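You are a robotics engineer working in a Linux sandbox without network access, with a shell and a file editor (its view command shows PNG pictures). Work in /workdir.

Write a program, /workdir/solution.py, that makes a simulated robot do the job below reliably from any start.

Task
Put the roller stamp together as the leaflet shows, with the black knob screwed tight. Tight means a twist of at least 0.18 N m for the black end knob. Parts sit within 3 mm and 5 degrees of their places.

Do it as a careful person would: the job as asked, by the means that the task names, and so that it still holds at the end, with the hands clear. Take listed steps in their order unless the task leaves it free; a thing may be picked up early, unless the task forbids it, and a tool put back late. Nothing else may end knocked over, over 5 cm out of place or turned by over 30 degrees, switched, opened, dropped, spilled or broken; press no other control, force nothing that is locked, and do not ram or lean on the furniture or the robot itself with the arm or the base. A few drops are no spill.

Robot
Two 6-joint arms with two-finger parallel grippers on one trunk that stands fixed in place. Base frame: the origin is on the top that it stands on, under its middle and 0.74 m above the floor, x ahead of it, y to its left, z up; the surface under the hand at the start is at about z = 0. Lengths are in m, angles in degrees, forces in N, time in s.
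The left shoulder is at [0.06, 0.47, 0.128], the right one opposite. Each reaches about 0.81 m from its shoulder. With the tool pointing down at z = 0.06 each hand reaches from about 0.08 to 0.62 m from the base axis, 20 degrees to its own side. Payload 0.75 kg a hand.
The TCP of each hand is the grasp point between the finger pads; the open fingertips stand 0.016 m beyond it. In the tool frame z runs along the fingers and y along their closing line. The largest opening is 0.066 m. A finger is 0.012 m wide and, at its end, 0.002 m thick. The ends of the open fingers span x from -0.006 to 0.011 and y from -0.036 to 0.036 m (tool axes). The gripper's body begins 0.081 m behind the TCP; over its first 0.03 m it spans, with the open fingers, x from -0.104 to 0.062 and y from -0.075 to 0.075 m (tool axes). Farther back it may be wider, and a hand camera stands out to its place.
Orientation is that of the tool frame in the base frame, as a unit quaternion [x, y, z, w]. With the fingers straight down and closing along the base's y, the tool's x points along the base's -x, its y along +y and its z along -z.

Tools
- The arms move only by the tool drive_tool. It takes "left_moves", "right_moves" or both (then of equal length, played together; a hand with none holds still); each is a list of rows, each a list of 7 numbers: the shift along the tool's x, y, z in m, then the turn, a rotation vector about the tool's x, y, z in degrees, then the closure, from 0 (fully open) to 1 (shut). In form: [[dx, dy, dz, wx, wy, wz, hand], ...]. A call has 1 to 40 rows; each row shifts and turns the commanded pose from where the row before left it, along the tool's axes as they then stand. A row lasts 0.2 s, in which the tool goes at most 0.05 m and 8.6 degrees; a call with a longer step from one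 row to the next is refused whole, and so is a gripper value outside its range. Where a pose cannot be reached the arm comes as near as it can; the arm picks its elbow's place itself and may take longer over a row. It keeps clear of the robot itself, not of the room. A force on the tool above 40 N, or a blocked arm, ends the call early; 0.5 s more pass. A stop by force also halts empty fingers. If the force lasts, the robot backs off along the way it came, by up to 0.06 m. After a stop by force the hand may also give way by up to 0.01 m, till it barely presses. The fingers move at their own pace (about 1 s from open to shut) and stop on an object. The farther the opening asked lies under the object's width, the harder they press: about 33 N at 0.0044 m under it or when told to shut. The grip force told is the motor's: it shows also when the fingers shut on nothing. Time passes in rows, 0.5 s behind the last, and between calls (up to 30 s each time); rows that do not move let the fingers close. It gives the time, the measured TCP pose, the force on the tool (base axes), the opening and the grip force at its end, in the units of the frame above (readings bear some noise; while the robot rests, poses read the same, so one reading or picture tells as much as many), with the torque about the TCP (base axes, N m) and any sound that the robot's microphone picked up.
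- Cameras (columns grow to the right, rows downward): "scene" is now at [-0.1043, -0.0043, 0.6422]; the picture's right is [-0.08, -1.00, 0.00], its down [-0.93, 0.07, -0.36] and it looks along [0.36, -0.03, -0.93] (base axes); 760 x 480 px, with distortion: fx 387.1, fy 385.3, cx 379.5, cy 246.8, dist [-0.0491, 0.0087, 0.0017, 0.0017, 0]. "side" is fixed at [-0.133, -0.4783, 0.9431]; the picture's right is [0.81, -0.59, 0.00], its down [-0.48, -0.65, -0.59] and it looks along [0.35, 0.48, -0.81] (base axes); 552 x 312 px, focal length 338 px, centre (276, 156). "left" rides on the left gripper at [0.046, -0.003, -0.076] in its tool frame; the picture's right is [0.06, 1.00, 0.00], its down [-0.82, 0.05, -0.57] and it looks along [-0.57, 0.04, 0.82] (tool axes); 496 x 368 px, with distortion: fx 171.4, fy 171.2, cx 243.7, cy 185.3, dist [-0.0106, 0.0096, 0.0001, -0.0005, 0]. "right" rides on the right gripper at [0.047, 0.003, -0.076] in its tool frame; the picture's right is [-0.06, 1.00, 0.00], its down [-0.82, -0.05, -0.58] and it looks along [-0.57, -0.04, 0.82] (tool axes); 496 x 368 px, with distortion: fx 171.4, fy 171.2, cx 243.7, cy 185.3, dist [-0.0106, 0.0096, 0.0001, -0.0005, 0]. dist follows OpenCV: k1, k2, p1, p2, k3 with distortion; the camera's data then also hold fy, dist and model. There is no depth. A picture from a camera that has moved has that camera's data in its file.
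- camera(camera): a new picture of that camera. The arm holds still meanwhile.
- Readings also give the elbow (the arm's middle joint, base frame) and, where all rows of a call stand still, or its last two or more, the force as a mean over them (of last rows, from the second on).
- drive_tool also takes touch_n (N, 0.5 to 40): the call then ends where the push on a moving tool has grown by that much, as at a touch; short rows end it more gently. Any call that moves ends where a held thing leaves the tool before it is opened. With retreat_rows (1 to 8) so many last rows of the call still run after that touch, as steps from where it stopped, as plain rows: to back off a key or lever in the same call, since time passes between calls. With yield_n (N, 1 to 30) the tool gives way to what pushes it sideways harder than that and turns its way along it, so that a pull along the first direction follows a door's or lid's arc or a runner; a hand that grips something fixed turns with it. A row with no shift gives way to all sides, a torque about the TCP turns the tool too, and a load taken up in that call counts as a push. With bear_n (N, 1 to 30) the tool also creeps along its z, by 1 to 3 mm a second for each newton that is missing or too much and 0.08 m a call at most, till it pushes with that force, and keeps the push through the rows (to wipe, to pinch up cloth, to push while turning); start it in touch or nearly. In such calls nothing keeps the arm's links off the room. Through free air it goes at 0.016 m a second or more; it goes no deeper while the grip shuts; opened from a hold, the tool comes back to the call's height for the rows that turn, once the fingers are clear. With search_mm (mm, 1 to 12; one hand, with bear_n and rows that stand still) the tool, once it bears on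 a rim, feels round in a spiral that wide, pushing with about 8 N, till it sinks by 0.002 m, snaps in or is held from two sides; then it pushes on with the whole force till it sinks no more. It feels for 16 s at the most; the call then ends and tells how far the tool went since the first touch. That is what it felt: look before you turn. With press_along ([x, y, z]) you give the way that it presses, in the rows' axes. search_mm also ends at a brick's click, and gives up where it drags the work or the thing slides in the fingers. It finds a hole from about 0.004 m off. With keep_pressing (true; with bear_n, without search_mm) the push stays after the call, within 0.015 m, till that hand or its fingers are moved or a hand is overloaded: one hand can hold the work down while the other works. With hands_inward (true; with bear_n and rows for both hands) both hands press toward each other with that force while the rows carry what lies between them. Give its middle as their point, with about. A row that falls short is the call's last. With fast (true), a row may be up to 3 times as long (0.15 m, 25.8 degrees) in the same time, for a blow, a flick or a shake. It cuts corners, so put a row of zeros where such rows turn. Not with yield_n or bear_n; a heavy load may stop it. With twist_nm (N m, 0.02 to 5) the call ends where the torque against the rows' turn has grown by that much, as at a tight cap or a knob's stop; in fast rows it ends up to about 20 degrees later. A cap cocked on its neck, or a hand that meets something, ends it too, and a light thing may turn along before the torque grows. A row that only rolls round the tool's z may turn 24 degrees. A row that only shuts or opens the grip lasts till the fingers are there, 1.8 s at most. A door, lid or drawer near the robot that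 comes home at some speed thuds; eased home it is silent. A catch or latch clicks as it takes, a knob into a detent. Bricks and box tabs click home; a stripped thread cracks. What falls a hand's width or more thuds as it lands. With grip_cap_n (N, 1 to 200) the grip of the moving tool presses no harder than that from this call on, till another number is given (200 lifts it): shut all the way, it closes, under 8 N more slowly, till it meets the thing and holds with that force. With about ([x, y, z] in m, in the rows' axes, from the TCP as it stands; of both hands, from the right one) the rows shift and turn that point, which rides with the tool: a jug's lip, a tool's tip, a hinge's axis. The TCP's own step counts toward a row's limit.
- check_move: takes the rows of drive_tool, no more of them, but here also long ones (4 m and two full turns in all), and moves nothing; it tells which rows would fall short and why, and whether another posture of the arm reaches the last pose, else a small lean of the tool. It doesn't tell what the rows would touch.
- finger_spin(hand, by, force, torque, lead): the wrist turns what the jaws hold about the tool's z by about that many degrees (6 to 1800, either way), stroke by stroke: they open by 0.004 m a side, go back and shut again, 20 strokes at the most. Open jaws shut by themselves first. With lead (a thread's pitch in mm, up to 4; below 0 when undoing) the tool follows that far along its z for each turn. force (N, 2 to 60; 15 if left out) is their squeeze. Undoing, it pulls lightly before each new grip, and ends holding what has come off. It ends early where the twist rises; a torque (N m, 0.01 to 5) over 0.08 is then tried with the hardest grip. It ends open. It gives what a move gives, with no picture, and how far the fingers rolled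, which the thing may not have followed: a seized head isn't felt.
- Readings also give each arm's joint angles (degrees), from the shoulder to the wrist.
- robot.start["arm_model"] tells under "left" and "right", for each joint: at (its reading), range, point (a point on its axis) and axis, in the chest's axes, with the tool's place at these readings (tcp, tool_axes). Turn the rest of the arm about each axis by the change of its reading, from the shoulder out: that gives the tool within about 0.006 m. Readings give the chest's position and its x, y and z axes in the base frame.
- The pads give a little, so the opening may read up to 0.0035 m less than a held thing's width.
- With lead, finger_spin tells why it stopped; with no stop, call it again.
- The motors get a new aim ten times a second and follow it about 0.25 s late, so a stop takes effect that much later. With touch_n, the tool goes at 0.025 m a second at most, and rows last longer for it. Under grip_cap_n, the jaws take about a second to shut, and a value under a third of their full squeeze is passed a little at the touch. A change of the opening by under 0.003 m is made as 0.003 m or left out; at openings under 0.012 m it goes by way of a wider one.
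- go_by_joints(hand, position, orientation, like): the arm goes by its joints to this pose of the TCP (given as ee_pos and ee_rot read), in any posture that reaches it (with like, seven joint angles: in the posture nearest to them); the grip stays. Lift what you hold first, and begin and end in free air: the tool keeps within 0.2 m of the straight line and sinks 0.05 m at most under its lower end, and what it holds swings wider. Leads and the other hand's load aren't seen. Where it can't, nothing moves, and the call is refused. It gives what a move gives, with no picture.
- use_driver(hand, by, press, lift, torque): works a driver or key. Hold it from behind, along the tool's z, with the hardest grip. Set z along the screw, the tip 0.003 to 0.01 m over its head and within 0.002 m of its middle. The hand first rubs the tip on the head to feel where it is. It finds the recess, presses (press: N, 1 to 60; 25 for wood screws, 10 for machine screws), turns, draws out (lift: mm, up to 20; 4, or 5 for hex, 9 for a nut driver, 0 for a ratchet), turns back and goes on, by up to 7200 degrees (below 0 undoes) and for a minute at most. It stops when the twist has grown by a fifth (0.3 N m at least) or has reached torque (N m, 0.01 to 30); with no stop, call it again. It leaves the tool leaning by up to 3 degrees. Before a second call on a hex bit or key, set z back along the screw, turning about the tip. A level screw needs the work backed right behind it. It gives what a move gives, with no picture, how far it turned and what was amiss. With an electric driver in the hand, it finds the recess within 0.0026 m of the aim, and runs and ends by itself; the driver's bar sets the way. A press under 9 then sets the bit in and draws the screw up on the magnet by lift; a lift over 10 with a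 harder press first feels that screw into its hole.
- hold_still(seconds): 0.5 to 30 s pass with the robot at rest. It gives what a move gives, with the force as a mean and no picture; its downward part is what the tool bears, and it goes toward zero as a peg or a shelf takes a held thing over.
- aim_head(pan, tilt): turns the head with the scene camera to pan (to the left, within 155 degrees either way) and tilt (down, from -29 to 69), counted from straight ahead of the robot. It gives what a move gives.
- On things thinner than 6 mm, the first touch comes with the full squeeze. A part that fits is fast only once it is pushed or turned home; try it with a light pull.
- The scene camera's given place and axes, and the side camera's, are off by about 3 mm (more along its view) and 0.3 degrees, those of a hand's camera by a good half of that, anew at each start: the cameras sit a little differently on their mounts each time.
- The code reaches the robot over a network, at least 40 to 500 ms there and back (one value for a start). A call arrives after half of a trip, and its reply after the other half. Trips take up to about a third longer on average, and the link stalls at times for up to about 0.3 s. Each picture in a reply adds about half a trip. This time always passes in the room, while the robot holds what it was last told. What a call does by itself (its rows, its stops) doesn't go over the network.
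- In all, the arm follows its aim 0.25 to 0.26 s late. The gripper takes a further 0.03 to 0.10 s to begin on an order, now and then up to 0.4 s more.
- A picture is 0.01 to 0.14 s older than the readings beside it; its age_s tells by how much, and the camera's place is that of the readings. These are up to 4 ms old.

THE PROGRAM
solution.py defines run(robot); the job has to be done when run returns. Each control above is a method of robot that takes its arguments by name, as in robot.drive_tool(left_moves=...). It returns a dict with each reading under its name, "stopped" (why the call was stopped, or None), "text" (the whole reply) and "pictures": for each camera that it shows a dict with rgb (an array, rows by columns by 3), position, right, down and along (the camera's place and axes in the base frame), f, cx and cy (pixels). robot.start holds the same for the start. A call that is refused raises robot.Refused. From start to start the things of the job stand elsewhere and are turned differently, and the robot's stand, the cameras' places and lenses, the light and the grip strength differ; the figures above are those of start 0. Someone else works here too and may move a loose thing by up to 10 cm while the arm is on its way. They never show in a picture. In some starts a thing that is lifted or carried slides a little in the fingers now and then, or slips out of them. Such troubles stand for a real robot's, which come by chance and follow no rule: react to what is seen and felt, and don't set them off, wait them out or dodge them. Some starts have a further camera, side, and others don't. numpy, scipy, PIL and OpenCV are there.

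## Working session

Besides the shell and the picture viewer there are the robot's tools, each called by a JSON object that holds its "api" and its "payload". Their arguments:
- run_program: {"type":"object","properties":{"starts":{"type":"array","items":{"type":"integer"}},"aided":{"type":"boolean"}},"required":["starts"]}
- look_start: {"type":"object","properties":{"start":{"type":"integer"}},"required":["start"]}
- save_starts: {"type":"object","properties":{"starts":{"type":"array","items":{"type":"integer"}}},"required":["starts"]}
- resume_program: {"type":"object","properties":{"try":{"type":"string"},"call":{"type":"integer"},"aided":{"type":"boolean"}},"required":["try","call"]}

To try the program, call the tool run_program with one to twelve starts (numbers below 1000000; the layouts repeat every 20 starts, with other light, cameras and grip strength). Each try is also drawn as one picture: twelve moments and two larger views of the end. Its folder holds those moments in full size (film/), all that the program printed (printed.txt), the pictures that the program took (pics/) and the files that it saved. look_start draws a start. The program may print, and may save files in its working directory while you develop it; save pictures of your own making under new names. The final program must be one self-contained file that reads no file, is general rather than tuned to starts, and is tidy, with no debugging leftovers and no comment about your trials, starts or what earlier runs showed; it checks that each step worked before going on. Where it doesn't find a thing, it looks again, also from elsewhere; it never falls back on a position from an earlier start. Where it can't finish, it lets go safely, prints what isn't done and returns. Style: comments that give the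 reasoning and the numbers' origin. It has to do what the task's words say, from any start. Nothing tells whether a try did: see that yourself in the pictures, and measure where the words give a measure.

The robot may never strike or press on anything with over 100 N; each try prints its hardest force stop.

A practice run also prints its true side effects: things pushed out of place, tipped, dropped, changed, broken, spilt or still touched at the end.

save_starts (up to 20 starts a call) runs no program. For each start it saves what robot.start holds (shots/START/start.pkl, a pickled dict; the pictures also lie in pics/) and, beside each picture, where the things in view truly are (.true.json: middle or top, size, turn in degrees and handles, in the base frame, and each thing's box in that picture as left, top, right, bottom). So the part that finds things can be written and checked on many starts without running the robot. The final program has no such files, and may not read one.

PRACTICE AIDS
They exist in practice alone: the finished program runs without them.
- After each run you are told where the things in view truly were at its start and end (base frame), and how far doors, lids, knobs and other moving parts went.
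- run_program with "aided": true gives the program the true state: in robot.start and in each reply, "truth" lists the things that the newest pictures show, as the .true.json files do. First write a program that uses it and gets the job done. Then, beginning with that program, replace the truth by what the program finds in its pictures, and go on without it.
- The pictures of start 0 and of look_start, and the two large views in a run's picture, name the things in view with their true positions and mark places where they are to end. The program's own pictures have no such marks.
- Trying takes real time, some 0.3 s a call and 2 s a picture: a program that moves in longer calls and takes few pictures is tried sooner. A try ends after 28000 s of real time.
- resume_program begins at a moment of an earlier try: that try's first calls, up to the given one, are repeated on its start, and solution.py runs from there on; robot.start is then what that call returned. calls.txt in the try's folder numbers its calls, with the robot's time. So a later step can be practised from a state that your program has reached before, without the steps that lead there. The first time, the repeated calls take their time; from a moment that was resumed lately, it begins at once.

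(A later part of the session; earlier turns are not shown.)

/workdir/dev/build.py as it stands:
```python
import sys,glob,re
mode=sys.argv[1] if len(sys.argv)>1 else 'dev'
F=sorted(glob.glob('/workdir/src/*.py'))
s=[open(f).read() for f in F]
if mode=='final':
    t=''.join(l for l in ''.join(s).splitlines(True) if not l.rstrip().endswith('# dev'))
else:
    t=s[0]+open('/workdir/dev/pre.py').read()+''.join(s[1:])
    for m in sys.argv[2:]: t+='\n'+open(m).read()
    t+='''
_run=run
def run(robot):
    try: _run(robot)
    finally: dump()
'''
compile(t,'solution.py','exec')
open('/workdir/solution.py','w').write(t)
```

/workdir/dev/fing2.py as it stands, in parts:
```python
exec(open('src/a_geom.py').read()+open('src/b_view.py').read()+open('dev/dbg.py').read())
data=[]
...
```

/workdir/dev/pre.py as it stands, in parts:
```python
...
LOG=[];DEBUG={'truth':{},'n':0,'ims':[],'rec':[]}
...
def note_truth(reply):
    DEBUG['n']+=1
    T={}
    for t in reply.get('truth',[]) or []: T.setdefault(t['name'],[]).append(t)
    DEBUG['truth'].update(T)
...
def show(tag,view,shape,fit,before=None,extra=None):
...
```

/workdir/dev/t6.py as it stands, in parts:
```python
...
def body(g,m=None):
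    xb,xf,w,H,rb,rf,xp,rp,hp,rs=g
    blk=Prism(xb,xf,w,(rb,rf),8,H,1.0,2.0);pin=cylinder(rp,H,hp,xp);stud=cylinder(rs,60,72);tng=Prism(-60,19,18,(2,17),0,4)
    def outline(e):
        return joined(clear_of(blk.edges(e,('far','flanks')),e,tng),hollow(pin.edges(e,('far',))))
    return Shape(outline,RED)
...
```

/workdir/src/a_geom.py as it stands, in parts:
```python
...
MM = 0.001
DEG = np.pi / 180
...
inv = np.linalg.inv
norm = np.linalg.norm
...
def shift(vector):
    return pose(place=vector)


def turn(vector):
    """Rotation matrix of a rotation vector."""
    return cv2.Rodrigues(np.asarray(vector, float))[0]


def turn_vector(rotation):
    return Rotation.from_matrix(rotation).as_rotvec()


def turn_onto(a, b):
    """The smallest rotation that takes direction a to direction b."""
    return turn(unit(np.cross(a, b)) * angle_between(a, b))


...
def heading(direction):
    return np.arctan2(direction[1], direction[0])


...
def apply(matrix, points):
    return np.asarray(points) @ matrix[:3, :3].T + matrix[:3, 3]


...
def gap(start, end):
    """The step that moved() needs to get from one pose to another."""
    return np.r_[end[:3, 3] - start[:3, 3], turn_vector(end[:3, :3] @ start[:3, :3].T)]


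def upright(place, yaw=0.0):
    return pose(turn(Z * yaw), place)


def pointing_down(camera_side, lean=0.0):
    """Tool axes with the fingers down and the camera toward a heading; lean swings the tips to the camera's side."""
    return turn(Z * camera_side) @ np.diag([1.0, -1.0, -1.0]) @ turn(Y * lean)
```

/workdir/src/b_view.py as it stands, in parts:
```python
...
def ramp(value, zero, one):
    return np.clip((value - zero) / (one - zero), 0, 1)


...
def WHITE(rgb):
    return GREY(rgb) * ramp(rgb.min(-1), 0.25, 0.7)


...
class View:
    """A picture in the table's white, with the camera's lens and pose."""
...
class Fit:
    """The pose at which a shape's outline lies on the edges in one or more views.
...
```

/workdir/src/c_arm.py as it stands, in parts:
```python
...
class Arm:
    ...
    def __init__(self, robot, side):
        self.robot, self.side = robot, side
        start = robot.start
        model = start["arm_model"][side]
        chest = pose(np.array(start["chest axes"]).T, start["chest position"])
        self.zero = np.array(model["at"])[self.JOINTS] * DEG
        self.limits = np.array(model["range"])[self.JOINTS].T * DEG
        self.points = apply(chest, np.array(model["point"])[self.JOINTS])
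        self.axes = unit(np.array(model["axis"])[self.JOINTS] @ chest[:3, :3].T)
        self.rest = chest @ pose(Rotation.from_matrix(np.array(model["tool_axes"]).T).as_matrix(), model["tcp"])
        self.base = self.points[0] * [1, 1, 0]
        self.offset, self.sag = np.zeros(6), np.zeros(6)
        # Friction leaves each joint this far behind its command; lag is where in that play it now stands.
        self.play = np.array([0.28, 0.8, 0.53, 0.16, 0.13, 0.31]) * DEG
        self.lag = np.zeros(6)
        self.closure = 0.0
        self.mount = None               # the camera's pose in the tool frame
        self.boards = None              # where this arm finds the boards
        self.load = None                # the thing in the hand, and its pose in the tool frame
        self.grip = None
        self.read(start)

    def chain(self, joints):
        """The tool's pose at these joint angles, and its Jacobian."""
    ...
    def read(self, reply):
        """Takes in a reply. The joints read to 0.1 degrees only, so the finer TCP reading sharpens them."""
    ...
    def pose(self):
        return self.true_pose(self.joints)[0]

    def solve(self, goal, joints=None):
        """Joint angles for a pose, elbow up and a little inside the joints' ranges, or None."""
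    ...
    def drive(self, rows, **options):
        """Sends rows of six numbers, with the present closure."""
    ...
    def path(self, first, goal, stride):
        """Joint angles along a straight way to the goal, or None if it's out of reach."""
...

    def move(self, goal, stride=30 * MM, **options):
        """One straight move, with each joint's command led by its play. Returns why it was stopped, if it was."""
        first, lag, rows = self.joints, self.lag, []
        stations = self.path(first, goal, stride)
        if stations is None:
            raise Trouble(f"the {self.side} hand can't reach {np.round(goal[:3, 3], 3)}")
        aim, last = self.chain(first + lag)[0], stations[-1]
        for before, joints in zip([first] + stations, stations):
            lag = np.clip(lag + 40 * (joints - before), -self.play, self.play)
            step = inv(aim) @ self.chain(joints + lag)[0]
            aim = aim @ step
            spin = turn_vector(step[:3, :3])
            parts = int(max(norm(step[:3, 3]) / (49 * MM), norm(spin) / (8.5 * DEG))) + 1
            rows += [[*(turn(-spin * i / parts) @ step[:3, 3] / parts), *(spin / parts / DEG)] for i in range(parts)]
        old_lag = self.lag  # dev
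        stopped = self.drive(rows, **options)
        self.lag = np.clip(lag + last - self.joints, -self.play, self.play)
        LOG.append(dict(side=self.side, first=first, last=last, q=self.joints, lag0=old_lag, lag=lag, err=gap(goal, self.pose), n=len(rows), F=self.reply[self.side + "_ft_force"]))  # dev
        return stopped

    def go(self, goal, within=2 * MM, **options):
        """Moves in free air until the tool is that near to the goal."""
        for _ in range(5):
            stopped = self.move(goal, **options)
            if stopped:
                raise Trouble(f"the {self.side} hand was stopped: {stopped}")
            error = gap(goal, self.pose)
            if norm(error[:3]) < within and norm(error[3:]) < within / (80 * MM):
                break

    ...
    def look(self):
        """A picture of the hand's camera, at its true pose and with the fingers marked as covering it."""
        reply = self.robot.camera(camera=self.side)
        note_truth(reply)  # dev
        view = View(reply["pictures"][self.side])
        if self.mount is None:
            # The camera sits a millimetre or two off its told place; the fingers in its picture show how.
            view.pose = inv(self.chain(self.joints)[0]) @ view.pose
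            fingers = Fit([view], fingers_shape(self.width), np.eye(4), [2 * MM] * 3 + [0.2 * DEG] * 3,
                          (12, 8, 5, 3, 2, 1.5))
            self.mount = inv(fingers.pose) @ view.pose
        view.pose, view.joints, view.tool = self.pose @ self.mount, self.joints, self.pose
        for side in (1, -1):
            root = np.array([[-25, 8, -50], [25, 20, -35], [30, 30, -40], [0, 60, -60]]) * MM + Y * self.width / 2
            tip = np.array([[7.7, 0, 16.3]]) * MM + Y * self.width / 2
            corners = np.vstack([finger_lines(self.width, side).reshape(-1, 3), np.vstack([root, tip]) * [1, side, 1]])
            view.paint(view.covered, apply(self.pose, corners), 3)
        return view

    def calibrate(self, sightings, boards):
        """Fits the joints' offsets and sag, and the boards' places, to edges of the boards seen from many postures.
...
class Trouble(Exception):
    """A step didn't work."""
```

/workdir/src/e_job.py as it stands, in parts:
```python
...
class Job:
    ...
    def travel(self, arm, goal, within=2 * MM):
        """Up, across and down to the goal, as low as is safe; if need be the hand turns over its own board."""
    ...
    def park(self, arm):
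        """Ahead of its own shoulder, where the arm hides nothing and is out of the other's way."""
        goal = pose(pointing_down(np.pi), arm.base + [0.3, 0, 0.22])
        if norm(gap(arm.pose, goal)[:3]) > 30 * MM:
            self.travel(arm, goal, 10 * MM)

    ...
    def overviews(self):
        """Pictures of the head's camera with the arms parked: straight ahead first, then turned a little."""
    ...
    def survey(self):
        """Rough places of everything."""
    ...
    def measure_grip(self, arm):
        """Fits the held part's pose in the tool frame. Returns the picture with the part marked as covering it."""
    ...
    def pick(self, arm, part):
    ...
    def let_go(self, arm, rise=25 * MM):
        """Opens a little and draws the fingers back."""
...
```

{"api": "run_program", "payload": {"starts": [1], "aided": true}}

```text
start 1: the program ran to its end; ended at 120 s after 90 calls; force stops 0; side effects: none; picture: runs/008_start1/film.png
truly, at the start (base frame, m): roller stamp body middle [0.187, 0.054, 0.036], turned -142.0 degrees; teal dot wheel middle [0.203, 0.326, 0.014], turned -66.0 degrees; white spacer middle [0.274, -0.16, 0.01], turned 66.0 degrees; yellow star wheel middle [0.337, 0.296, 0.015], turned 105.0 degrees; white spacer middle [0.297, -0.254, 0.013], turned -113.0 degrees; pink heart wheel middle [0.217, 0.189, 0.015], turned -140.0 degrees; side plate middle [0.201, -0.217, 0.012], turned 59.0 degrees; black end knob middle [0.181, -0.332, 0.017], turned -66.0 degrees; spacer board middle [0.254, -0.256, 0.009], turned -94.0 degrees; roller stamp leaflet middle [0.519, -0.103, 0.133], turned -90.0 degrees; wheel board middle [0.262, 0.225, 0.005], turned -95.0 degrees
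truly, at the end (base frame, m): roller stamp body middle [0.187, 0.054, 0.036], turned -142.0 degrees; teal dot wheel middle [0.203, 0.326, 0.014], turned -66.0 degrees; white spacer middle [0.274, -0.16, 0.01], turned 66.0 degrees; yellow star wheel middle [0.337, 0.296, 0.015], turned 105.0 degrees; white spacer middle [0.297, -0.254, 0.013], turned -113.0 degrees; pink heart wheel middle [0.217, 0.189, 0.015], turned -140.0 degrees; side plate middle [0.201, -0.217, 0.012], turned 59.0 degrees; black end knob middle [0.181, -0.332, 0.017], turned -66.0 degrees; spacer board middle [0.254, -0.256, 0.009], turned -94.0 degrees; roller stamp leaflet middle [0.519, -0.103, 0.133], turned -90.0 degrees; wheel board middle [0.262, 0.225, 0.005], turned -95.0 degrees
 -0.14  0.37  0.09 -0.17 -0.04] tau [ 0.04  1.51  0.91  0.17 -0.08  0.09] p [-4.8  -2.11 -5.72]
jump cmd [2.16 2.16 2.16 2.16 2.16 2.16] q [1.75 1.17 0.82 1.67 2.33 1.92] lag [ 0.41  0.99  1.34  0.49 -0.17  0.24] tau [ 0.21 -0.42 -0.46  0.02 -0.19 -0.03] p [-20.8   -5.97 -11.61]
slow cmd [0.56 0.56 0.56 0.56 0.56 0.56] q [0.58 0.63 0.34 0.58 0.81 0.71] lag [-0.02 -0.07  0.22 -0.02 -0.25 -0.15] tau [0.11 1.65 1.27 0.18 0.08 0.1 ] p [-7.2  -2.29 -5.98]
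slow cmd [2.16 2.16 2.16 2.16 2.16 2.16] q [1.8  1.24 0.86 1.59 2.12 2.1 ] lag [0.36 0.92 1.3  0.57 0.04 0.06] tau [-0.23 -0.81 -0.96 -0.2  -0.33 -0.02] p [-20.69  -5.48 -12.28]
slow cmd [0.56 0.56 0.56 0.56 0.56 0.56] q [0.43 0.85 0.01 0.57 0.99 0.59] lag [ 0.13 -0.29  0.55 -0.01 -0.43 -0.03] tau [ 0.14  1.21  0.45  0.24 -0.23  0.16] p [-5.84 -1.71 -5.88]
slow cmd [2.16 2.16 2.16 2.16 2.16 2.16] q [1.7  1.31 0.76 1.66 2.09 1.91] lag [0.46 0.85 1.4  0.5  0.07 0.25] tau [-0.28 -0.94 -0.94 -0.27 -0.26 -0.1 ] p [-20.11  -5.03 -12.31]
slow cmd [0.56 0.56 0.56 0.56 0.56 0.56] q [0.51 0.87 0.32 0.48 0.63 0.79] lag [ 0.05 -0.31  0.24  0.08 -0.07 -0.23] tau [0.6  1.54 1.15 0.46 0.12 0.14] p [-6.19 -1.97 -7.51]
slow cmd [2.16 2.16 2.16 2.16 2.16 2.16] q [1.61 1.05 1.12 1.51 1.97 2.01] lag [0.55 1.11 1.04 0.65 0.19 0.15] tau [-0.56 -1.23 -1.41 -0.44 -0.4  -0.14] p [-19.49  -6.71 -12.27]
slow cmd [0.56 0.56 0.56 0.56 0.56 0.56] q [0.51 0.87 0.2  0.47 0.76 0.85] lag [ 0.05 -0.31  0.36  0.09 -0.2  -0.29] tau [ 0.24  1.57  1.03  0.29 -0.01  0.15] p [-6.13 -1.82 -6.96]
slow cmd [2.16 2.16 2.16 2.16 2.16 2.16] q [1.66 1.13 0.94 1.6  2.01 1.8 ] lag [0.5  1.03 1.22 0.56 0.15 0.36] tau [-0.06 -1.23 -1.14 -0.16 -0.23 -0.11] p [-19.81  -5.78 -11.98]
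time: 119.8
left_ee_pos: [0.395, 0.4689, 0.2251]
left_ee_rot: [0.001, 1.0, 0.002, -0.011]
left_ft_force: [-0.5, -0.2, -0.1]
left_torque: [-0.01, 0.0, 0.0]
left_gripper_width: 0.0659
left_gripper_force: 0.1
left_joint angles: [0.3, -3.8, 0.0, 95.0, -0.2, 90.0, 0.2]
left_elbow: [0.099, 0.4699, 0.4309]
right_ee_pos: [0.1812, -0.1049, 0.1089]
right_ee_rot: [0.645, 0.763, -0.036, 0.0]
right_ft_force: [0.7, 0.7, 2.9]
right_torque: [0.07, -0.09, 0.11]
right_gripper_width: 0.0659
right_gripper_force: 0.1
right_joint angles: [70.9, 11.1, 0.0, 98.9, 1.5, 73.8, 150.8]
right_elbow: [0.0979, -0.3599, 0.411]
right joints allow a turn about the tool's z of: [20.0, -320.0]
chest position: [0.0, 0.0001, 0.1281]
chest axes: [[1.0, 0.0, 0.0], [0.0, 1.0, 0.0], [0.0, 0.0, 1.0]]
head pan, tilt: [7.8, 68.8]
```

```bash
cd /workdir; cat runs/008_start1/printed.txt | cut -c1-220 | sed 's/cmd \[\( *[-0-9.]*\)[^]]*\]/cmd \1/'
```

```text
zero cmd 0. q [ 0.02 -0.01 -0.02 -0.21 -0.    0.  ] lag [-0.02  0.01  0.02  0.21  0.   -0.  ] tau [ 0.44  1.22  0.83  0.25 -0.01  0.02] p [ 0.61 -0.11  0.19]
zero cmd 0. q [ 0.01 -0.03 -0.06 -0.22  0.01  0.  ] lag [-0.01  0.03  0.06  0.22 -0.01 -0.  ] tau [0.03 1.32 0.92 0.14 0.02 0.04] p [ 0.7  -0.01  0.52]
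zero cmd 0. q [-0.01 -0.09 -0.06 -0.24  0.02 -0.  ] lag [ 0.01  0.09  0.06  0.24 -0.02  0.  ] tau [-0.07  0.98  0.57  0.08 -0.07  0.07] p [ 0.9  -0.08  0.91]
zero cmd 0. q [-0.03 -0.09 -0.09 -0.21  0.   -0.01] lag [ 0.03  0.09  0.09  0.21 -0.    0.01] tau [-0.11  0.97  0.7   0.04  0.05  0.07] p [0.99 0.11 1.1 ]
zero cmd 0. q [-0.03 -0.1  -0.15 -0.22  0.04 -0.01] lag [ 0.03  0.1   0.15  0.22 -0.04  0.01] tau [ 0.22  1.3   0.79  0.23 -0.08  0.08] p [1.09 0.23 1.4 ]
zero cmd 0. q [-0.04 -0.12 -0.18 -0.23  0.02 -0.01] lag [ 0.04  0.12  0.18  0.23 -0.02  0.01] tau [ 0.05  1.08  0.45  0.17 -0.18  0.05] p [1.28 0.43 1.7 ]
hold cmd 0. q [-0.05 -0.17 -0.18 -0.25 -0.01 -0.02] lag [0.05 0.17 0.18 0.25 0.01 0.02] tau [-0.02  1.05  0.4   0.1  -0.23  0.04] p [1.47 0.51 2.12]
hold cmd 0. q [-0.03 -0.16 -0.25 -0.24 -0.03 -0.01] lag [0.03 0.16 0.25 0.24 0.03 0.01] tau [ 0.12  0.88  0.28  0.11 -0.23  0.03] p [1.46 0.96 2.41]
hold cmd 0. q [-0.04 -0.17 -0.31 -0.24  0.01 -0.01] lag [ 0.04  0.17  0.31  0.24 -0.01  0.01] tau [ 0.15  0.78  0.29  0.18 -0.17  0.04] p [1.57 1.08 2.7 ]
step cmd 0.12 q [-0.03 -0.19 -0.32 -0.13  0.08  0.  ] lag [0.15 0.31 0.44 0.25 0.04 0.12] tau [ 0.11  0.3   0.23  0.02 -0.07  0.04] p [1.08 1.08 2.91]
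step cmd 0.24 q [-0.03 -0.21 -0.33 -0.09  0.01 -0.  ] lag [0.27 0.45 0.57 0.33 0.23 0.24] tau [ 0.02 -0.25 -1.02 -0.05 -0.62 -0.01] p [1.08 1.39 3.09]
step cmd 0.36 q [-0.04 -0.19 -0.3  -0.1   0.19  0.03] lag [0.4  0.55 0.66 0.46 0.17 0.33] tau [-0.03 -0.12 -1.04 -0.09 -0.59 -0.09] p [0.89 0.6  2.81]
step cmd 0.48 q [-0.05 -0.22 -0.27  0.28  0.24 -0.02] lag [0.53 0.7  0.75 0.2  0.24 0.5 ] tau [ 0.1  -0.33 -0.84 -0.01 -0.52 -0.02] p [-0.32  0.73  2.88]
step cmd 0.6 q [ 0.01 -0.21 -0.27  0.36  0.72  0.12] lag [ 0.59  0.81  0.87  0.24 -0.12  0.48] tau [ 0.04  0.01  0.66 -0.11  0.39 -0.05] p [-1.62 -0.57  2.8 ]
step cmd 0.72 q [ 0.08 -0.11 -0.28  0.48  0.83  0.13] lag [ 0.64  0.83  1.    0.24 -0.11  0.59] tau [-0.29  0.06  0.96 -0.27  0.58 -0.11] p [-2.5  -0.59  2.19]
step cmd 0.84 q [ 0.28 -0.1  -0.25  0.56  0.82  0.27] lag [0.56 0.94 1.09 0.28 0.02 0.57] tau [ 0.18 -0.63 -0.47 -0.07  0.09 -0.15] p [-4.11 -0.16  1.91]
step cmd 0.96 q [ 0.42  0.09 -0.19  0.59  1.02  0.43] lag [ 0.54  0.87  1.15  0.37 -0.06  0.53] tau [ 0.09 -0.74 -0.54 -0.03 -0.09 -0.1 ] p [-5.47 -0.7   0.39]
step cmd 1.08 q [ 0.64  0.15 -0.1   0.57  0.98  0.64] lag [0.44 0.93 1.18 0.51 0.1  0.44] tau [-0.1  -0.9  -0.98 -0.13 -0.15 -0.1 ] p [-6.92 -0.52 -0.48]
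step cmd 1.2 q [0.78 0.26 0.01 0.58 1.09 0.82] lag [0.42 0.94 1.19 0.62 0.11 0.38] tau [-0.23 -1.   -1.07 -0.19 -0.3  -0.11] p [-8.21 -1.12 -1.78]
step cmd 1.32 q [0.85 0.53 0.12 0.95 1.61 1.11] lag [ 0.47  0.79  1.2   0.37 -0.29  0.21] tau [-0.07 -0.72 -0.25 -0.17  0.11 -0.11] p [-10.62  -2.79  -4.09]
step cmd 1.44 q [0.89 0.51 0.16 1.11 1.63 1.11] lag [ 0.55  0.93  1.28  0.33 -0.19  0.33] tau [ 0.35 -0.83 -0.28  0.04  0.21 -0.09] p [-11.49  -2.77  -4.19]
step cmd 1.56 q [1.05 0.63 0.23 1.12 1.83 1.23] lag [ 0.51  0.93  1.33  0.44 -0.27  0.33] tau [ 0.09 -1.06 -0.55 -0.06  0.09 -0.12] p [-12.91  -3.4   -5.3 ]
step cmd 1.68 q [1.2  0.66 0.62 1.17 1.67 1.28] lag [0.48 1.02 1.06 0.51 0.01 0.4 ] tau [-0.13 -0.9  -0.72 -0.21 -0.01 -0.11] p [-14.51  -4.41  -7.36]
step cmd 1.8 q [1.44 0.94 0.63 1.27 1.9  1.51] lag [ 0.36  0.86  1.17  0.53 -0.1   0.29] tau [-0.1  -0.77  0.1  -0.16  0.38 -0.13] p [-16.72  -4.69  -9.28]
step cmd 1.92 q [1.45 0.95 0.94 1.39 1.83 1.53] lag [0.47 0.97 0.98 0.53 0.09 0.39] tau [-0.05 -1.11 -1.19 -0.14 -0.25 -0.09] p [-17.61  -5.8  -10.79]
step cmd 2.04 q [1.64 1.14 0.98 1.43 2.2  1.69] lag [ 0.4   0.9   1.06  0.61 -0.16  0.35] tau [ 0.05 -0.68  0.03 -0.1   0.29 -0.09] p [-19.44  -6.83 -12.2 ]
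step cmd 2.16 q [1.65 1.14 1.13 1.65 2.13 1.73] lag [0.51 1.02 1.03 0.51 0.03 0.43] tau [ 0.27 -0.76 -0.99  0.01 -0.29 -0.05] p [-20.41  -7.1  -12.9 ]
hold cmd 2.16 q [1.66 1.14 1.21 1.67 2.12 1.67] lag [0.5  1.02 0.95 0.49 0.04 0.49] tau [-0.31 -0.93 -0.93 -0.23 -0.19 -0.05] p [-20.63  -7.41 -13.3 ]
step cmd 2.04 q [1.68 1.19 1.23 1.64 2.13 1.68] lag [ 0.36  0.85  0.81  0.4  -0.09  0.36] tau [ 0.02 -0.54 -0.03 -0.05  0.2  -0.02] p [-20.71  -7.58 -13.71]
step cmd 1.92 q [1.68 1.22 1.2  1.64 2.18 1.68] lag [ 0.24  0.7   0.72  0.28 -0.26  0.24] tau [-0.21  0.19  1.56 -0.08  1.02  0.03] p [-20.72  -7.6  -13.78]
step cmd 1.8 q [1.69 1.22 1.19 1.5  1.69 1.7 ] lag [0.11 0.58 0.61 0.3  0.11 0.1 ] tau [ 0.1  -0.1   0.02  0.12  0.14  0.03] p [-19.81  -6.02 -13.8 ]
step cmd 1.68 q [1.68 1.2  1.19 1.5  1.7  1.7 ] lag [-0.    0.48  0.49  0.18 -0.02 -0.02] tau [0.31 0.72 1.86 0.23 0.82 0.09] p [-19.71  -6.1  -13.7 ]
step cmd 1.56 q [1.61 1.2  1.09 1.32 1.78 1.69] lag [-0.05  0.36  0.47  0.24 -0.22 -0.13] tau [0.43 0.8  1.21 0.35 0.41 0.08] p [-18.6   -6.21 -13.2 ]
step cmd 1.44 q [1.36 1.16 1.09 1.26 1.53 1.48] lag [ 0.08  0.28  0.35  0.18 -0.09 -0.04] tau [-0.12  0.93  0.58  0.04 -0.01  0.12] p [-16.53  -5.99 -13.03]
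step cmd 1.32 q [1.19 1.14 1.03 1.28 1.52 1.22] lag [ 0.13  0.18  0.29  0.04 -0.2   0.1 ] tau [0.08 1.23 1.15 0.07 0.17 0.07] p [-15.4   -6.   -12.59]
step cmd 1.2 q [1.15 1.15 0.96 0.99 1.43 1.22] lag [ 0.05  0.05  0.24  0.21 -0.23 -0.02] tau [ 0.01  1.59  1.39  0.08  0.17 -0.02] p [-14.01  -5.78 -12.38]
step cmd 1.08 q [1.17 1.09 0.83 0.93 0.92 1.23] lag [-0.09 -0.01  0.25  0.15  0.16 -0.15] tau [ 0.07  0.92 -0.54  0.19 -0.79  0.12] p [-13.09  -3.48 -11.41]
step cmd 0.96 q [1.   1.07 0.63 0.94 1.1  1.13] lag [-0.04 -0.11  0.33  0.02 -0.14 -0.17] tau [ 0.01  1.4   1.05  0.16 -0.09  0.15] p [-11.89  -3.42 -10.28]
step cmd 0.84 q [0.97 1.08 0.5  0.67 1.08 1.09] lag [-0.13 -0.24  0.34  0.17 -0.24 -0.25] tau [0.27 1.41 1.23 0.27 0.09 0.11] p [-10.63  -3.13  -9.77]
step cmd 0.72 q [0.78 0.8  0.47 0.58 0.8  1.  ] lag [-0.06 -0.08  0.25  0.14 -0.08 -0.28] tau [0.14 1.49 1.1  0.24 0.04 0.13] p [-8.71 -2.52 -7.81]
step cmd 0.6 q [0.72 0.72 0.21 0.37 0.9  0.94] lag [-0.12 -0.12  0.39  0.23 -0.3  -0.34] tau [ 0.19  1.61  0.67  0.23 -0.3   0.14] p [-7.32 -1.9  -5.9 ]
step cmd 0.48 q [0.62 0.56 0.16 0.28 0.41 0.91] lag [-0.14 -0.08  0.32  0.2   0.07 -0.43] tau [ 0.16  0.77  0.08  0.25 -0.23  0.13] p [-5.72 -0.38 -4.67]
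step cmd 0.36 q [0.47 0.49 0.07 0.29 0.51 0.8 ] lag [-0.11 -0.13  0.29  0.07 -0.15 -0.44] tau [0.25 1.68 1.42 0.3  0.06 0.13] p [-4.72 -0.61 -3.72]
step cmd 0.24 q [ 0.36  0.29 -0.1   0.06  0.3   0.48] lag [-0.12 -0.05  0.34  0.18 -0.06 -0.24] tau [ 0.25  1.04 -0.1   0.18 -0.53  0.07] p [-2.72  0.42 -1.5 ]
step cmd 0.12 q [ 0.15  0.25 -0.19 -0.22  0.28  0.42] lag [-0.03 -0.13  0.31  0.34 -0.16 -0.3 ] tau [ 0.34  1.37  0.84  0.33 -0.01  0.13] p [-0.32  0.09 -0.78]
step cmd 0. q [ 0.1   0.14 -0.43 -0.23  0.04  0.41] lag [-0.1  -0.14  0.43  0.23 -0.04 -0.41] tau [ 0.45  1.14 -0.08  0.35 -0.56  0.08] p [0.76 1.91 1.16]
hold cmd 0. q [ 0.09  0.1  -0.47 -0.22 -0.06  0.4 ] lag [-0.09 -0.1   0.47  0.22  0.06 -0.4 ] tau [ 0.05  0.7  -0.45  0.18 -0.6   0.08] p [1.   2.41 1.69]
step cmd 0.12 q [ 0.07  0.04 -0.46 -0.11  0.13  0.38] lag [ 0.05  0.08  0.58  0.23 -0.01 -0.26] tau [ 0.36  0.84  0.54  0.15 -0.1   0.05] p [0.58 1.8  2.  ]
step cmd 0.24 q [ 0.07  0.07 -0.48 -0.08 -0.03  0.32] lag [ 0.17  0.17  0.72  0.32  0.27 -0.08] tau [ 0.32 -0.49 -2.29  0.06 -1.27 -0.01] p [0.69 2.48 1.94]
step cmd 0.36 q [ 0.07  0.02 -0.45 -0.1   0.15  0.31] lag [0.29 0.34 0.81 0.46 0.21 0.05] tau [-0.23 -0.18 -1.34 -0.14 -0.88 -0.03] p [0.5  1.72 2.1 ]
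step cmd 0.48 q [ 0.07  0.05 -0.46  0.28  0.39  0.33] lag [0.41 0.43 0.94 0.2  0.09 0.15] tau [-0.1  -0.03 -0.53 -0.1  -0.44  0.01] p [-1.    1.41  1.93]
step cmd 0.6 q [ 0.15  0.05 -0.44  0.19  0.63  0.5 ] lag [ 0.45  0.55  1.04  0.41 -0.03  0.1 ] tau [ 0.17 -0.63 -1.36  0.03 -0.74 -0.1 ] p [-1.52  0.62  1.82]
step cmd 0.72 q [ 0.21  0.04 -0.42  0.32  0.8   0.63] lag [ 0.51  0.68  1.14  0.4  -0.08  0.09] tau [-0.39 -0.93 -1.43 -0.31 -0.6  -0.08] p [-2.6   0.26  1.8 ]
step cmd 0.84 q [ 0.4   0.03 -0.09  0.39  0.71  0.7 ] lag [0.44 0.81 0.93 0.45 0.13 0.14] tau [-0.19 -0.29 -0.82 -0.22 -0.49 -0.1 ] p [-4.51 -0.51  0.2 ]
step cmd 0.96 q [ 0.43  0.02 -0.03  0.57  0.78  0.81] lag [0.53 0.94 0.99 0.39 0.18 0.15] tau [ 0.03 -0.73 -1.27 -0.12 -0.58 -0.09] p [-5.43 -0.72  0.01]
step cmd 1.08 q [0.57 0.12 0.06 0.61 1.15 0.92] lag [ 0.51  0.96  1.02  0.47 -0.07  0.16] tau [-0.37 -0.85 -0.25 -0.28  0.17 -0.12] p [-7.1  -1.97 -1.1 ]
step cmd 1.2 q [0.7  0.12 0.2  0.77 1.1  1.01] lag [0.5  1.08 1.   0.43 0.1  0.19] tau [-0.48 -1.16 -1.04 -0.37 -0.02 -0.11] p [-8.6  -2.02 -1.8 ]
step cmd 1.32 q [0.93 0.44 0.21 0.76 1.39 1.17] lag [ 0.39  0.88  1.11  0.56 -0.07  0.15] tau [-0.4  -0.17  0.46 -0.34  0.34 -0.1 ] p [-10.45  -2.5   -3.98]
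step cmd 1.44 q [0.93 0.46 0.34 1.03 1.41 1.19] lag [0.51 0.98 1.1  0.41 0.03 0.25] tau [ 0.09 -1.09 -1.12 -0.08 -0.17 -0.08] p [-11.54  -2.89  -4.68]
step cmd 1.56 q [1.08 0.55 0.52 1.08 1.63 1.31] lag [ 0.48  1.01  1.04  0.48 -0.07  0.25] tau [-0.07 -0.76 -0.55 -0.12 -0.07 -0.1 ] p [-13.29  -4.16  -6.22]
step cmd 1.68 q [1.17 0.59 0.53 1.19 1.63 1.3 ] lag [0.51 1.09 1.15 0.49 0.05 0.38] tau [-0.31 -1.06 -0.95 -0.27 -0.12 -0.13] p [-14.21  -3.87  -6.51]
step cmd 1.8 q [1.33 0.71 0.74 1.27 1.8  1.41] lag [ 0.47  1.09  1.06  0.53 -0.    0.39] tau [ 0.2  -1.07 -0.8   0.07 -0.12 -0.12] p [-16.02  -5.07  -8.29]
step cmd 1.92 q [1.48 0.88 0.92 1.27 1.93 1.5 ] lag [ 0.44  1.04  1.    0.65 -0.01  0.42] tau [-0.08 -0.66  0.11 -0.09  0.35 -0.07] p [-17.5   -6.08 -10.21]
step cmd 2.04 q [1.66 1.01 1.12 1.48 1.8  2.03] lag [0.38 1.03 0.92 0.56 0.24 0.01] tau [-0.22 -0.78 -0.87 -0.24 -0.19 -0.12] p [-19.5   -6.09 -12.09]
step cmd 2.16 q [1.8  1.02 1.21 1.51 2.1  2.21] lag [ 0.36  1.14  0.95  0.65  0.06 -0.05] tau [-0.58 -0.6   0.08 -0.35  0.28 -0.1 ] p [-21.    -7.21 -12.49]
hold cmd 2.16 q [1.81 1.07 1.25 1.59 2.15 2.2 ] lag [ 0.35  1.09  0.91  0.57  0.01 -0.04] tau [ 0.03 -0.65 -0.35 -0.11  0.13 -0.11] p [-21.48  -7.46 -13.01]
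jump cmd 0.56 q [0.36 0.88 0.04 0.39 1.03 0.74] lag [ 0.2  -0.32  0.52  0.17 -0.47 -0.18] tau [0.1  1.67 1.14 0.21 0.03 0.1 ] p [-4.89 -2.37 -6.21]
jump cmd 2.16 q [1.3  1.37 0.62 1.59 2.3  1.23] lag [ 0.86  0.79  1.54  0.57 -0.14  0.93] tau [-0.16 -1.06 -0.77 -0.24 -0.03 -0.12] p [-17.28  -5.98 -12.  ]
jump cmd 0.56 q [0.28 1.03 0.02 0.4  0.78 0.71] lag [ 0.28 -0.47  0.54  0.16 -0.22 -0.15] tau [0.01 1.55 1.06 0.17 0.03 0.1 ] p [-4.11 -1.7  -7.18]
jump cmd 2.16 q [1.39 1.29 0.68 1.48 2.23 1.29] lag [ 0.77  0.87  1.48  0.68 -0.07  0.87] tau [-0.06 -0.77 -0.92 -0.17 -0.31 -0.11] p [-17.59  -5.94 -11.79]
jump cmd 0.56 q [0.36 0.82 0.02 0.4  0.92 0.8 ] lag [ 0.2  -0.26  0.54  0.16 -0.36 -0.24] tau [-0.    1.69  0.99  0.19 -0.09  0.16] p [-4.81 -1.89 -5.7 ]
jump cmd 2.16 q [1.53 1.08 0.85 1.46 2.13 1.5 ] lag [0.63 1.08 1.31 0.7  0.03 0.66] tau [-0.17 -1.16 -1.01 -0.21 -0.19 -0.12] p [-18.52  -6.15 -11.2 ]
jump cmd 0.56 q [0.32 0.7  0.19 0.47 0.73 0.6 ] lag [ 0.24 -0.14  0.37  0.09 -0.17 -0.04] tau [ 0.04  1.51  0.91  0.17 -0.08  0.09] p [-4.8  -2.11 -5.72]
jump cmd 2.16 q [1.75 1.17 0.82 1.67 2.33 1.92] lag [ 0.41  0.99  1.34  0.49 -0.17  0.24] tau [ 0.21 -0.42 -0.46  0.02 -0.19 -0.03] p [-20.8   -5.97 -11.61]
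slow cmd 0.56 q [0.58 0.63 0.34 0.58 0.81 0.71] lag [-0.02 -0.07  0.22 -0.02 -0.25 -0.15] tau [0.11 1.65 1.27 0.18 0.08 0.1 ] p [-7.2  -2.29 -5.98]
slow cmd 2.16 q [1.8  1.24 0.86 1.59 2.12 2.1 ] lag [0.36 0.92 1.3  0.57 0.04 0.06] tau [-0.23 -0.81 -0.96 -0.2  -0.33 -0.02] p [-20.69  -5.48 -12.28]
slow cmd 0.56 q [0.43 0.85 0.01 0.57 0.99 0.59] lag [ 0.13 -0.29  0.55 -0.01 -0.43 -0.03] tau [ 0.14  1.21  0.45  0.24 -0.23  0.16] p [-5.84 -1.71 -5.88]
slow cmd 2.16 q [1.7  1.31 0.76 1.66 2.09 1.91] lag [0.46 0.85 1.4  0.5  0.07 0.25] tau [-0.28 -0.94 -0.94 -0.27 -0.26 -0.1 ] p [-20.11  -5.03 -12.31]
slow cmd 0.56 q [0.51 0.87 0.32 0.48 0.63 0.79] lag [ 0.05 -0.31  0.24  0.08 -0.07 -0.23] tau [0.6  1.54 1.15 0.46 0.12 0.14] p [-6.19 -1.97 -7.51]
slow cmd 2.16 q [1.61 1.05 1.12 1.51 1.97 2.01] lag [0.55 1.11 1.04 0.65 0.19 0.15] tau [-0.56 -1.23 -1.41 -0.44 -0.4  -0.14] p [-19.49  -6.71 -12.27]
slow cmd 0.56 q [0.51 0.87 0.2  0.47 0.76 0.85] lag [ 0.05 -0.31  0.36  0.09 -0.2  -0.29] tau [ 0.24  1.57  1.03  0.29 -0.01  0.15] p [-6.13 -1.82 -6.96]
slow cmd 2.16 q [1.66 1.13 0.94 1.6  2.01 1.8 ] lag [0.5  1.03 1.22 0.56 0.15 0.36] tau [-0.06 -1.23 -1.14 -0.16 -0.23 -0.11] p [-19.81  -5.78 -11.98]
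time: 119.8
left_ee_pos: [0.395, 0.4689, 0.2251]
left_ee_rot: [0.001, 1.0, 0.002, -0.011]
left_ft_force: [-0.5, -0.2, -0.1]
left_torque: [-0.01, 0.0, 0.0]
left_gripper_width: 0.0659
left_gripper_force: 0.1
left_joint angles: [0.3, -3.8, 0.0, 95.0, -0.2, 90.0, 0.2]
left_elbow: [0.099, 0.4699, 0.4309]
right_ee_pos: [0.1812, -0.1049, 0.1089]
right_ee_rot: [0.645, 0.763, -0.036, 0.0]
right_ft_force: [0.7, 0.7, 2.9]
right_torque: [0.07, -0.09, 0.11]
right_gripper_width: 0.0659
right_gripper_force: 0.1
right_joint angles: [70.9, 11.1, 0.0, 98.9, 1.5, 73.8, 150.8]
right_elbow: [0.0979, -0.3599, 0.411]
right joints allow a turn about the tool's z of: [20.0, -320.0]
chest position: [0.0, 0.0001, 0.1281]
chest axes: [[1.0, 0.0, 0.0], [0.0, 1.0, 0.0], [0.0, 0.0, 1.0]]
head pan, tilt: [7.8, 68.8]
```

```bash
cd /workdir; python - <<'E'
p='src/c_arm.py';s=open(p).read()
a=s.index('    def move(self');b=s.index('    def go(self')
s=s[:a]+'''    def move(self, goal, stride=30 * MM, **options):
        """One straight move, with each joint's command led by its play. Returns why it was stopped, if it was."""
        first, rows = self.joints, []
        stations = self.path(first, goal, stride)
        if stations is None:
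            raise Trouble(f"the {self.side} hand can't reach {np.round(goal[:3, 3], 3)}")
        lead = np.clip(self.command - first - self.centre, -self.play, self.play)
        for before, joints in zip([first] + stations, stations):
            lead = np.clip(lead + 20 * (joints - before), -self.play, self.play)
            command = joints + self.centre + lead
            step = inv(self.chain(self.command)[0]) @ self.chain(command)[0]
            self.command = command
            spin = turn_vector(step[:3, :3])
            parts = int(max(norm(step[:3, 3]) / (49 * MM), norm(spin) / (8.5 * DEG))) + 1
            rows += [[*(turn(-spin * i / parts) @ step[:3, 3] / parts), *(spin / parts / DEG)] for i in range(parts)]
        stopped = self.drive(rows, **options)
        LOG.append(dict(side=self.side, first=first, last=stations[-1], q=self.joints, cmd=self.command, centre=self.centre, play=self.play, lead=lead, err=gap(goal, self.pose), n=len(rows), F=self.reply[self.side + "_ft_force"], M=self.reply[self.side + "_torque"], t=self.reply["time"]))  # dev
        if stopped:
            self.command = self.joints + self.centre
        return stopped

'''+s[b:]
s=s.replace('''        self.play = np.array([0.28, 0.8, 0.53, 0.16, 0.13, 0.31]) * DEG
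        self.lag = np.zeros(6)
''','''        self.play = np.array([0.25, 0.55, 0.38, 0.15, 0.1, 0.25]) * DEG
        self.centre = np.zeros(6)
''')
s=s.replace('''        self.read(start)
''','''        self.read(start)
        self.command = self.joints
''')
s=s.replace('''        note_truth(reply)  # dev
''','''        note_truth(reply)  # dev
        self.read(reply)
''')
open(p,'w').write(s)
p='src/b_view.py';s=open(p).read()
s=s.replace("ramp(rgb.min(-1), 0.25, 0.7)","ramp(rgb.min(-1), 0.15, 0.5)")
open(p,'w').write(s)
p='src/e_job.py';s=open(p).read()
s+='''
    def measure_body(self, views, spread):
        fit = Fit(views, self.body, self.body.pose, [spread, spread, 1.5 * MM, 0.5 * DEG, 0.5 * DEG, spread / (80 * MM)],
                  (16, 12, 8, 5, 3, 2, 1.5) if spread > 3 * MM else (5, 3, 2, 1.5))
        show("body", views[-1], self.body, fit, self.body.pose)  # dev
        return fit
'''
open(p,'w').write(s)
E
cat > dev/r3.py <<'E'
KEEP=True
def run(robot):
    job=Job(robot);job.survey()
    arm=job.left;job.calibrate(arm)
    part=job.loose[0];job.pick(arm,part)
    def at(z,off=(0,0)):
        B=job.body.pose
        P=upright(apply(B,[off[0]*MM,off[1]*MM,z*MM+part.half_height]),0)
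        T=pose(pointing_down(heading(-B[:3,0])))
        H=T@arm.grip;R=turn_onto(H[:3,2],Z)
        return pose(R@T[:3,:3],P[:3,3]-R@H[:3,3])
    def rel(): return (inv(job.body.pose)@arm.pose@arm.grip)[:3,3]/MM-[0,0,part.half_height/MM]
    def look(sp=2*MM):
        v=job.measure_grip(arm);job.body.pose=job.measure_body([v],sp).pose
    job.travel(arm,at(100));look(8*MM)
    arm.go(at(80));look()
    for off in [(0,0),(1,0),(-1,0),(0,1),(0,-1),(2,0),(-2,0),(0,2),(0,-2),(3,0),(0,3)]:
        print('=== offset',off)
        arm.go(at(75,off),1*MM);look()
        arm.go(at(61,off),0.7*MM,stride=4*MM);look()
        arm.go(at(61,off),0.7*MM,stride=4*MM);print('before',rel())
        for z in(58,55,52,49):
            arm.move(at(z,off),stride=1.5*MM);print('  to',z,rel(),arm.reply['left_ft_force'])
        look();print('after',rel())
        arm.move(shift(Z*25*MM)@arm.pose,stride=4*MM)
    arm.go(at(75),1*MM);look()
    for z in(61,52,40,25,10,4.5):
        arm.move(at(z),stride=2*MM);look();print('  to',z,rel(),arm.reply['left_ft_force'])
    job.let_go(arm);job.park(arm);next(job.overviews())
E
python dev/build.py dev dev/r3.py
```

```text
(no output)
```

{"api": "run_program", "payload": {"starts": [1], "aided": true}}

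```text
start 1: the program crashed; ended at 10 s after 6 calls; force stops 0; side effects: none; picture: runs/009_start1/film.png
truly, at the start (base frame, m): roller stamp body middle [0.187, 0.054, 0.036], turned -142.0 degrees; teal dot wheel middle [0.203, 0.326, 0.014], turned -66.0 degrees; white spacer middle [0.274, -0.16, 0.01], turned 66.0 degrees; yellow star wheel middle [0.337, 0.296, 0.015], turned 105.0 degrees; white spacer middle [0.297, -0.254, 0.013], turned -113.0 degrees; pink heart wheel middle [0.217, 0.189, 0.015], turned -140.0 degrees; side plate middle [0.201, -0.217, 0.012], turned 59.0 degrees; black end knob middle [0.181, -0.332, 0.017], turned -66.0 degrees; spacer board middle [0.254, -0.256, 0.009], turned -94.0 degrees; roller stamp leaflet middle [0.519, -0.103, 0.133], turned -90.0 degrees; wheel board middle [0.262, 0.225, 0.005], turned -95.0 degrees
truly, at the end (base frame, m): roller stamp body middle [0.187, 0.054, 0.036], turned -142.0 degrees; teal dot wheel middle [0.203, 0.326, 0.014], turned -66.0 degrees; white spacer middle [0.274, -0.16, 0.01], turned 66.0 degrees; yellow star wheel middle [0.337, 0.296, 0.015], turned 105.0 degrees; white spacer middle [0.297, -0.254, 0.013], turned -113.0 degrees; pink heart wheel middle [0.217, 0.189, 0.015], turned -140.0 degrees; side plate middle [0.201, -0.217, 0.012], turned 59.0 degrees; black end knob middle [0.181, -0.332, 0.017], turned -66.0 degrees; wheel board middle [0.262, 0.225, 0.005], turned -95.0 degrees; spacer board middle [0.254, -0.256, 0.009], turned -94.0 degrees; roller stamp leaflet middle [0.519, -0.103, 0.133], turned -90.0 degrees
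   find teal wheel [(0.88, [206.0, 329.0])]
   find first spacer [(1.52, [302.0, -253.0]), (1.31, [278.0, -157.0]), (0.41, [101.0, 367.0])]
   find yellow wheel [(0.91, [342.0, 301.0])]
   find second spacer [(1.52, [302.0, -253.0]), (1.31, [278.0, -157.0]), (0.41, [101.0, 367.0])]
   find pink wheel [(0.94, [222.0, 193.0])]
   find side plate [(0.93, [204.0, -215.0])]
   find knob [(0.82, [188.0, -334.0]), (0.45, [201.0, 307.0])]
Traceback (most recent call last):
  File "solution.py", line 1182, in run
    try: _run(robot)
         ~~~~^^^^^^^
  File "solution.py", line 1153, in run
    arm=job.left;job.calibrate(arm)
                 ~~~~~~~~~~~~~^^^^^
  File "solution.py", line 1005, in calibrate
    view = arm.look()
  File "solution.py", line 550, in look
    self.read(reply)
    ~~~~~~~~~^^^^^^^
  File "solution.py", line 457, in read
    self.width = reply[self.side + "_gripper_width"]
                 ~~~~~^^^^^^^^^^^^^^^^^^^^^^^^^^^^^^
KeyError: 'left_gripper_width'
```

```bash
cd /workdir; cat runs/009_start1/printed.txt | cut -c1-200 | grep -v -e held -e find
```

```text
Traceback (most recent call last):
  File "solution.py", line 1182, in run
    try: _run(robot)
         ~~~~^^^^^^^
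  File "solution.py", line 1153, in run
    arm=job.left;job.calibrate(arm)
                 ~~~~~~~~~~~~~^^^^^
  File "solution.py", line 1005, in calibrate
    view = arm.look()
  File "solution.py", line 550, in look
    self.read(reply)
    ~~~~~~~~~^^^^^^^
  File "solution.py", line 457, in read
    self.width = reply[self.side + "_gripper_width"]
                 ~~~~~^^^^^^^^^^^^^^^^^^^^^^^^^^^^^^
KeyError: 'left_gripper_width'
```

```bash
cd /workdir; cat runs/009_start1/pics/*left.json | head -40; cat runs/009_start1/calls.txt | cut -c1-200; python - <<'E'
import pickle
s=pickle.load(open('shots/1/start.pkl','rb'));print(s.keys());print({k:v for k,v in s['pictures']['left'].items() if k!='rgb'})
E
```

```text
{"position": [0.3495, 0.4659, 0.302], "right": [-0.0593, 0.9982, 0.003], "down": [0.8272, 0.0475, 0.5599], "along": [0.5587, 0.0358, -0.8287], "f": 171.4, "cx": 243.7, "cy": 185.3, "fy": 171.2, "dist": [-0.0106, 0.0096, 0.0001, -0.0005, 0], "model": "radial", "age_s": 0.025}{"position": [0.221, 0.2282, 0.2432], "right": [-0.0586, 0.9982, 0.016], "down": [0.8148, 0.0385, 0.5784], "along": [0.5768, 0.0469, -0.8155], "f": 171.4, "cx": 243.7, "cy": 185.3, "fy": 171.2, "dist": [-0.0106, 0.0096, 0.0001, -0.0005, 0], "model": "radial", "age_s": 0.035}1 1.1 s drive_tool
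2 2.8 s drive_tool
3 4.2 s aim_head
4 4.5 s camera
5 8.9 s drive_tool
6 9.3 s camera
dict_keys(['stopped', 'text', 'time', 'left_ee_pos', 'left_ee_rot', 'left_ft_force', 'left_torque', 'left_gripper_width', 'left_gripper_force', 'left_joint angles', 'left_elbow', 'right_ee_pos', 'right_ee_rot', 'right_ft_force', 'right_torque', 'right_gripper_width', 'right_gripper_force', 'right_joint angles', 'right_elbow', 'chest position', 'chest axes', 'head pan, tilt', 'pictures', 'arm_model'])
{'position': array([0.3495, 0.4659, 0.302 ]), 'right': array([-0.0593,  0.9982,  0.003 ]), 'down': array([0.8272, 0.0475, 0.5599]), 'along': array([ 0.5587,  0.0358, -0.8287]), 'f': 171.4, 'cx': 243.7, 'cy': 185.3, 'fy': 171.2, 'dist': array([-0.0106,  0.0096,  0.0001, -0.0005,  0.    ]), 'model': 'radial', 'age_s': 0.025}
```

```bash
cd /workdir; python - <<'E'
p='src/c_arm.py';s=open(p).read()
s=s.replace('''        self.read(reply)
        view = View(reply["pictures"][self.side])
''','''        view = View(reply["pictures"][self.side])
        # The arm creeps a little even at rest; the camera's told pose says where it has got to.
        tool, jacobian = self.chain(self.joints)
        self.joints = self.joints + np.linalg.solve(jacobian, gap(tool, view.pose @ inv(self.told_mount)))
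''')
s=s.replace('''            view.pose = inv(self.chain(self.joints)[0]) @ view.pose
''','''            view.pose = self.told_mount
''')
s=s.replace('''        self.command = self.joints
''','''        self.command = self.joints
        self.told_mount = inv(self.chain(self.joints)[0]) @ View(start["pictures"][side]).pose
''',1)
open(p,'w').write(s)
E
grep -n "self.command = self.joints" src/c_arm.py; python dev/build.py dev dev/r3.py
```

```text
67:        self.command = self.joints
160:            self.command = self.joints + self.centre
```

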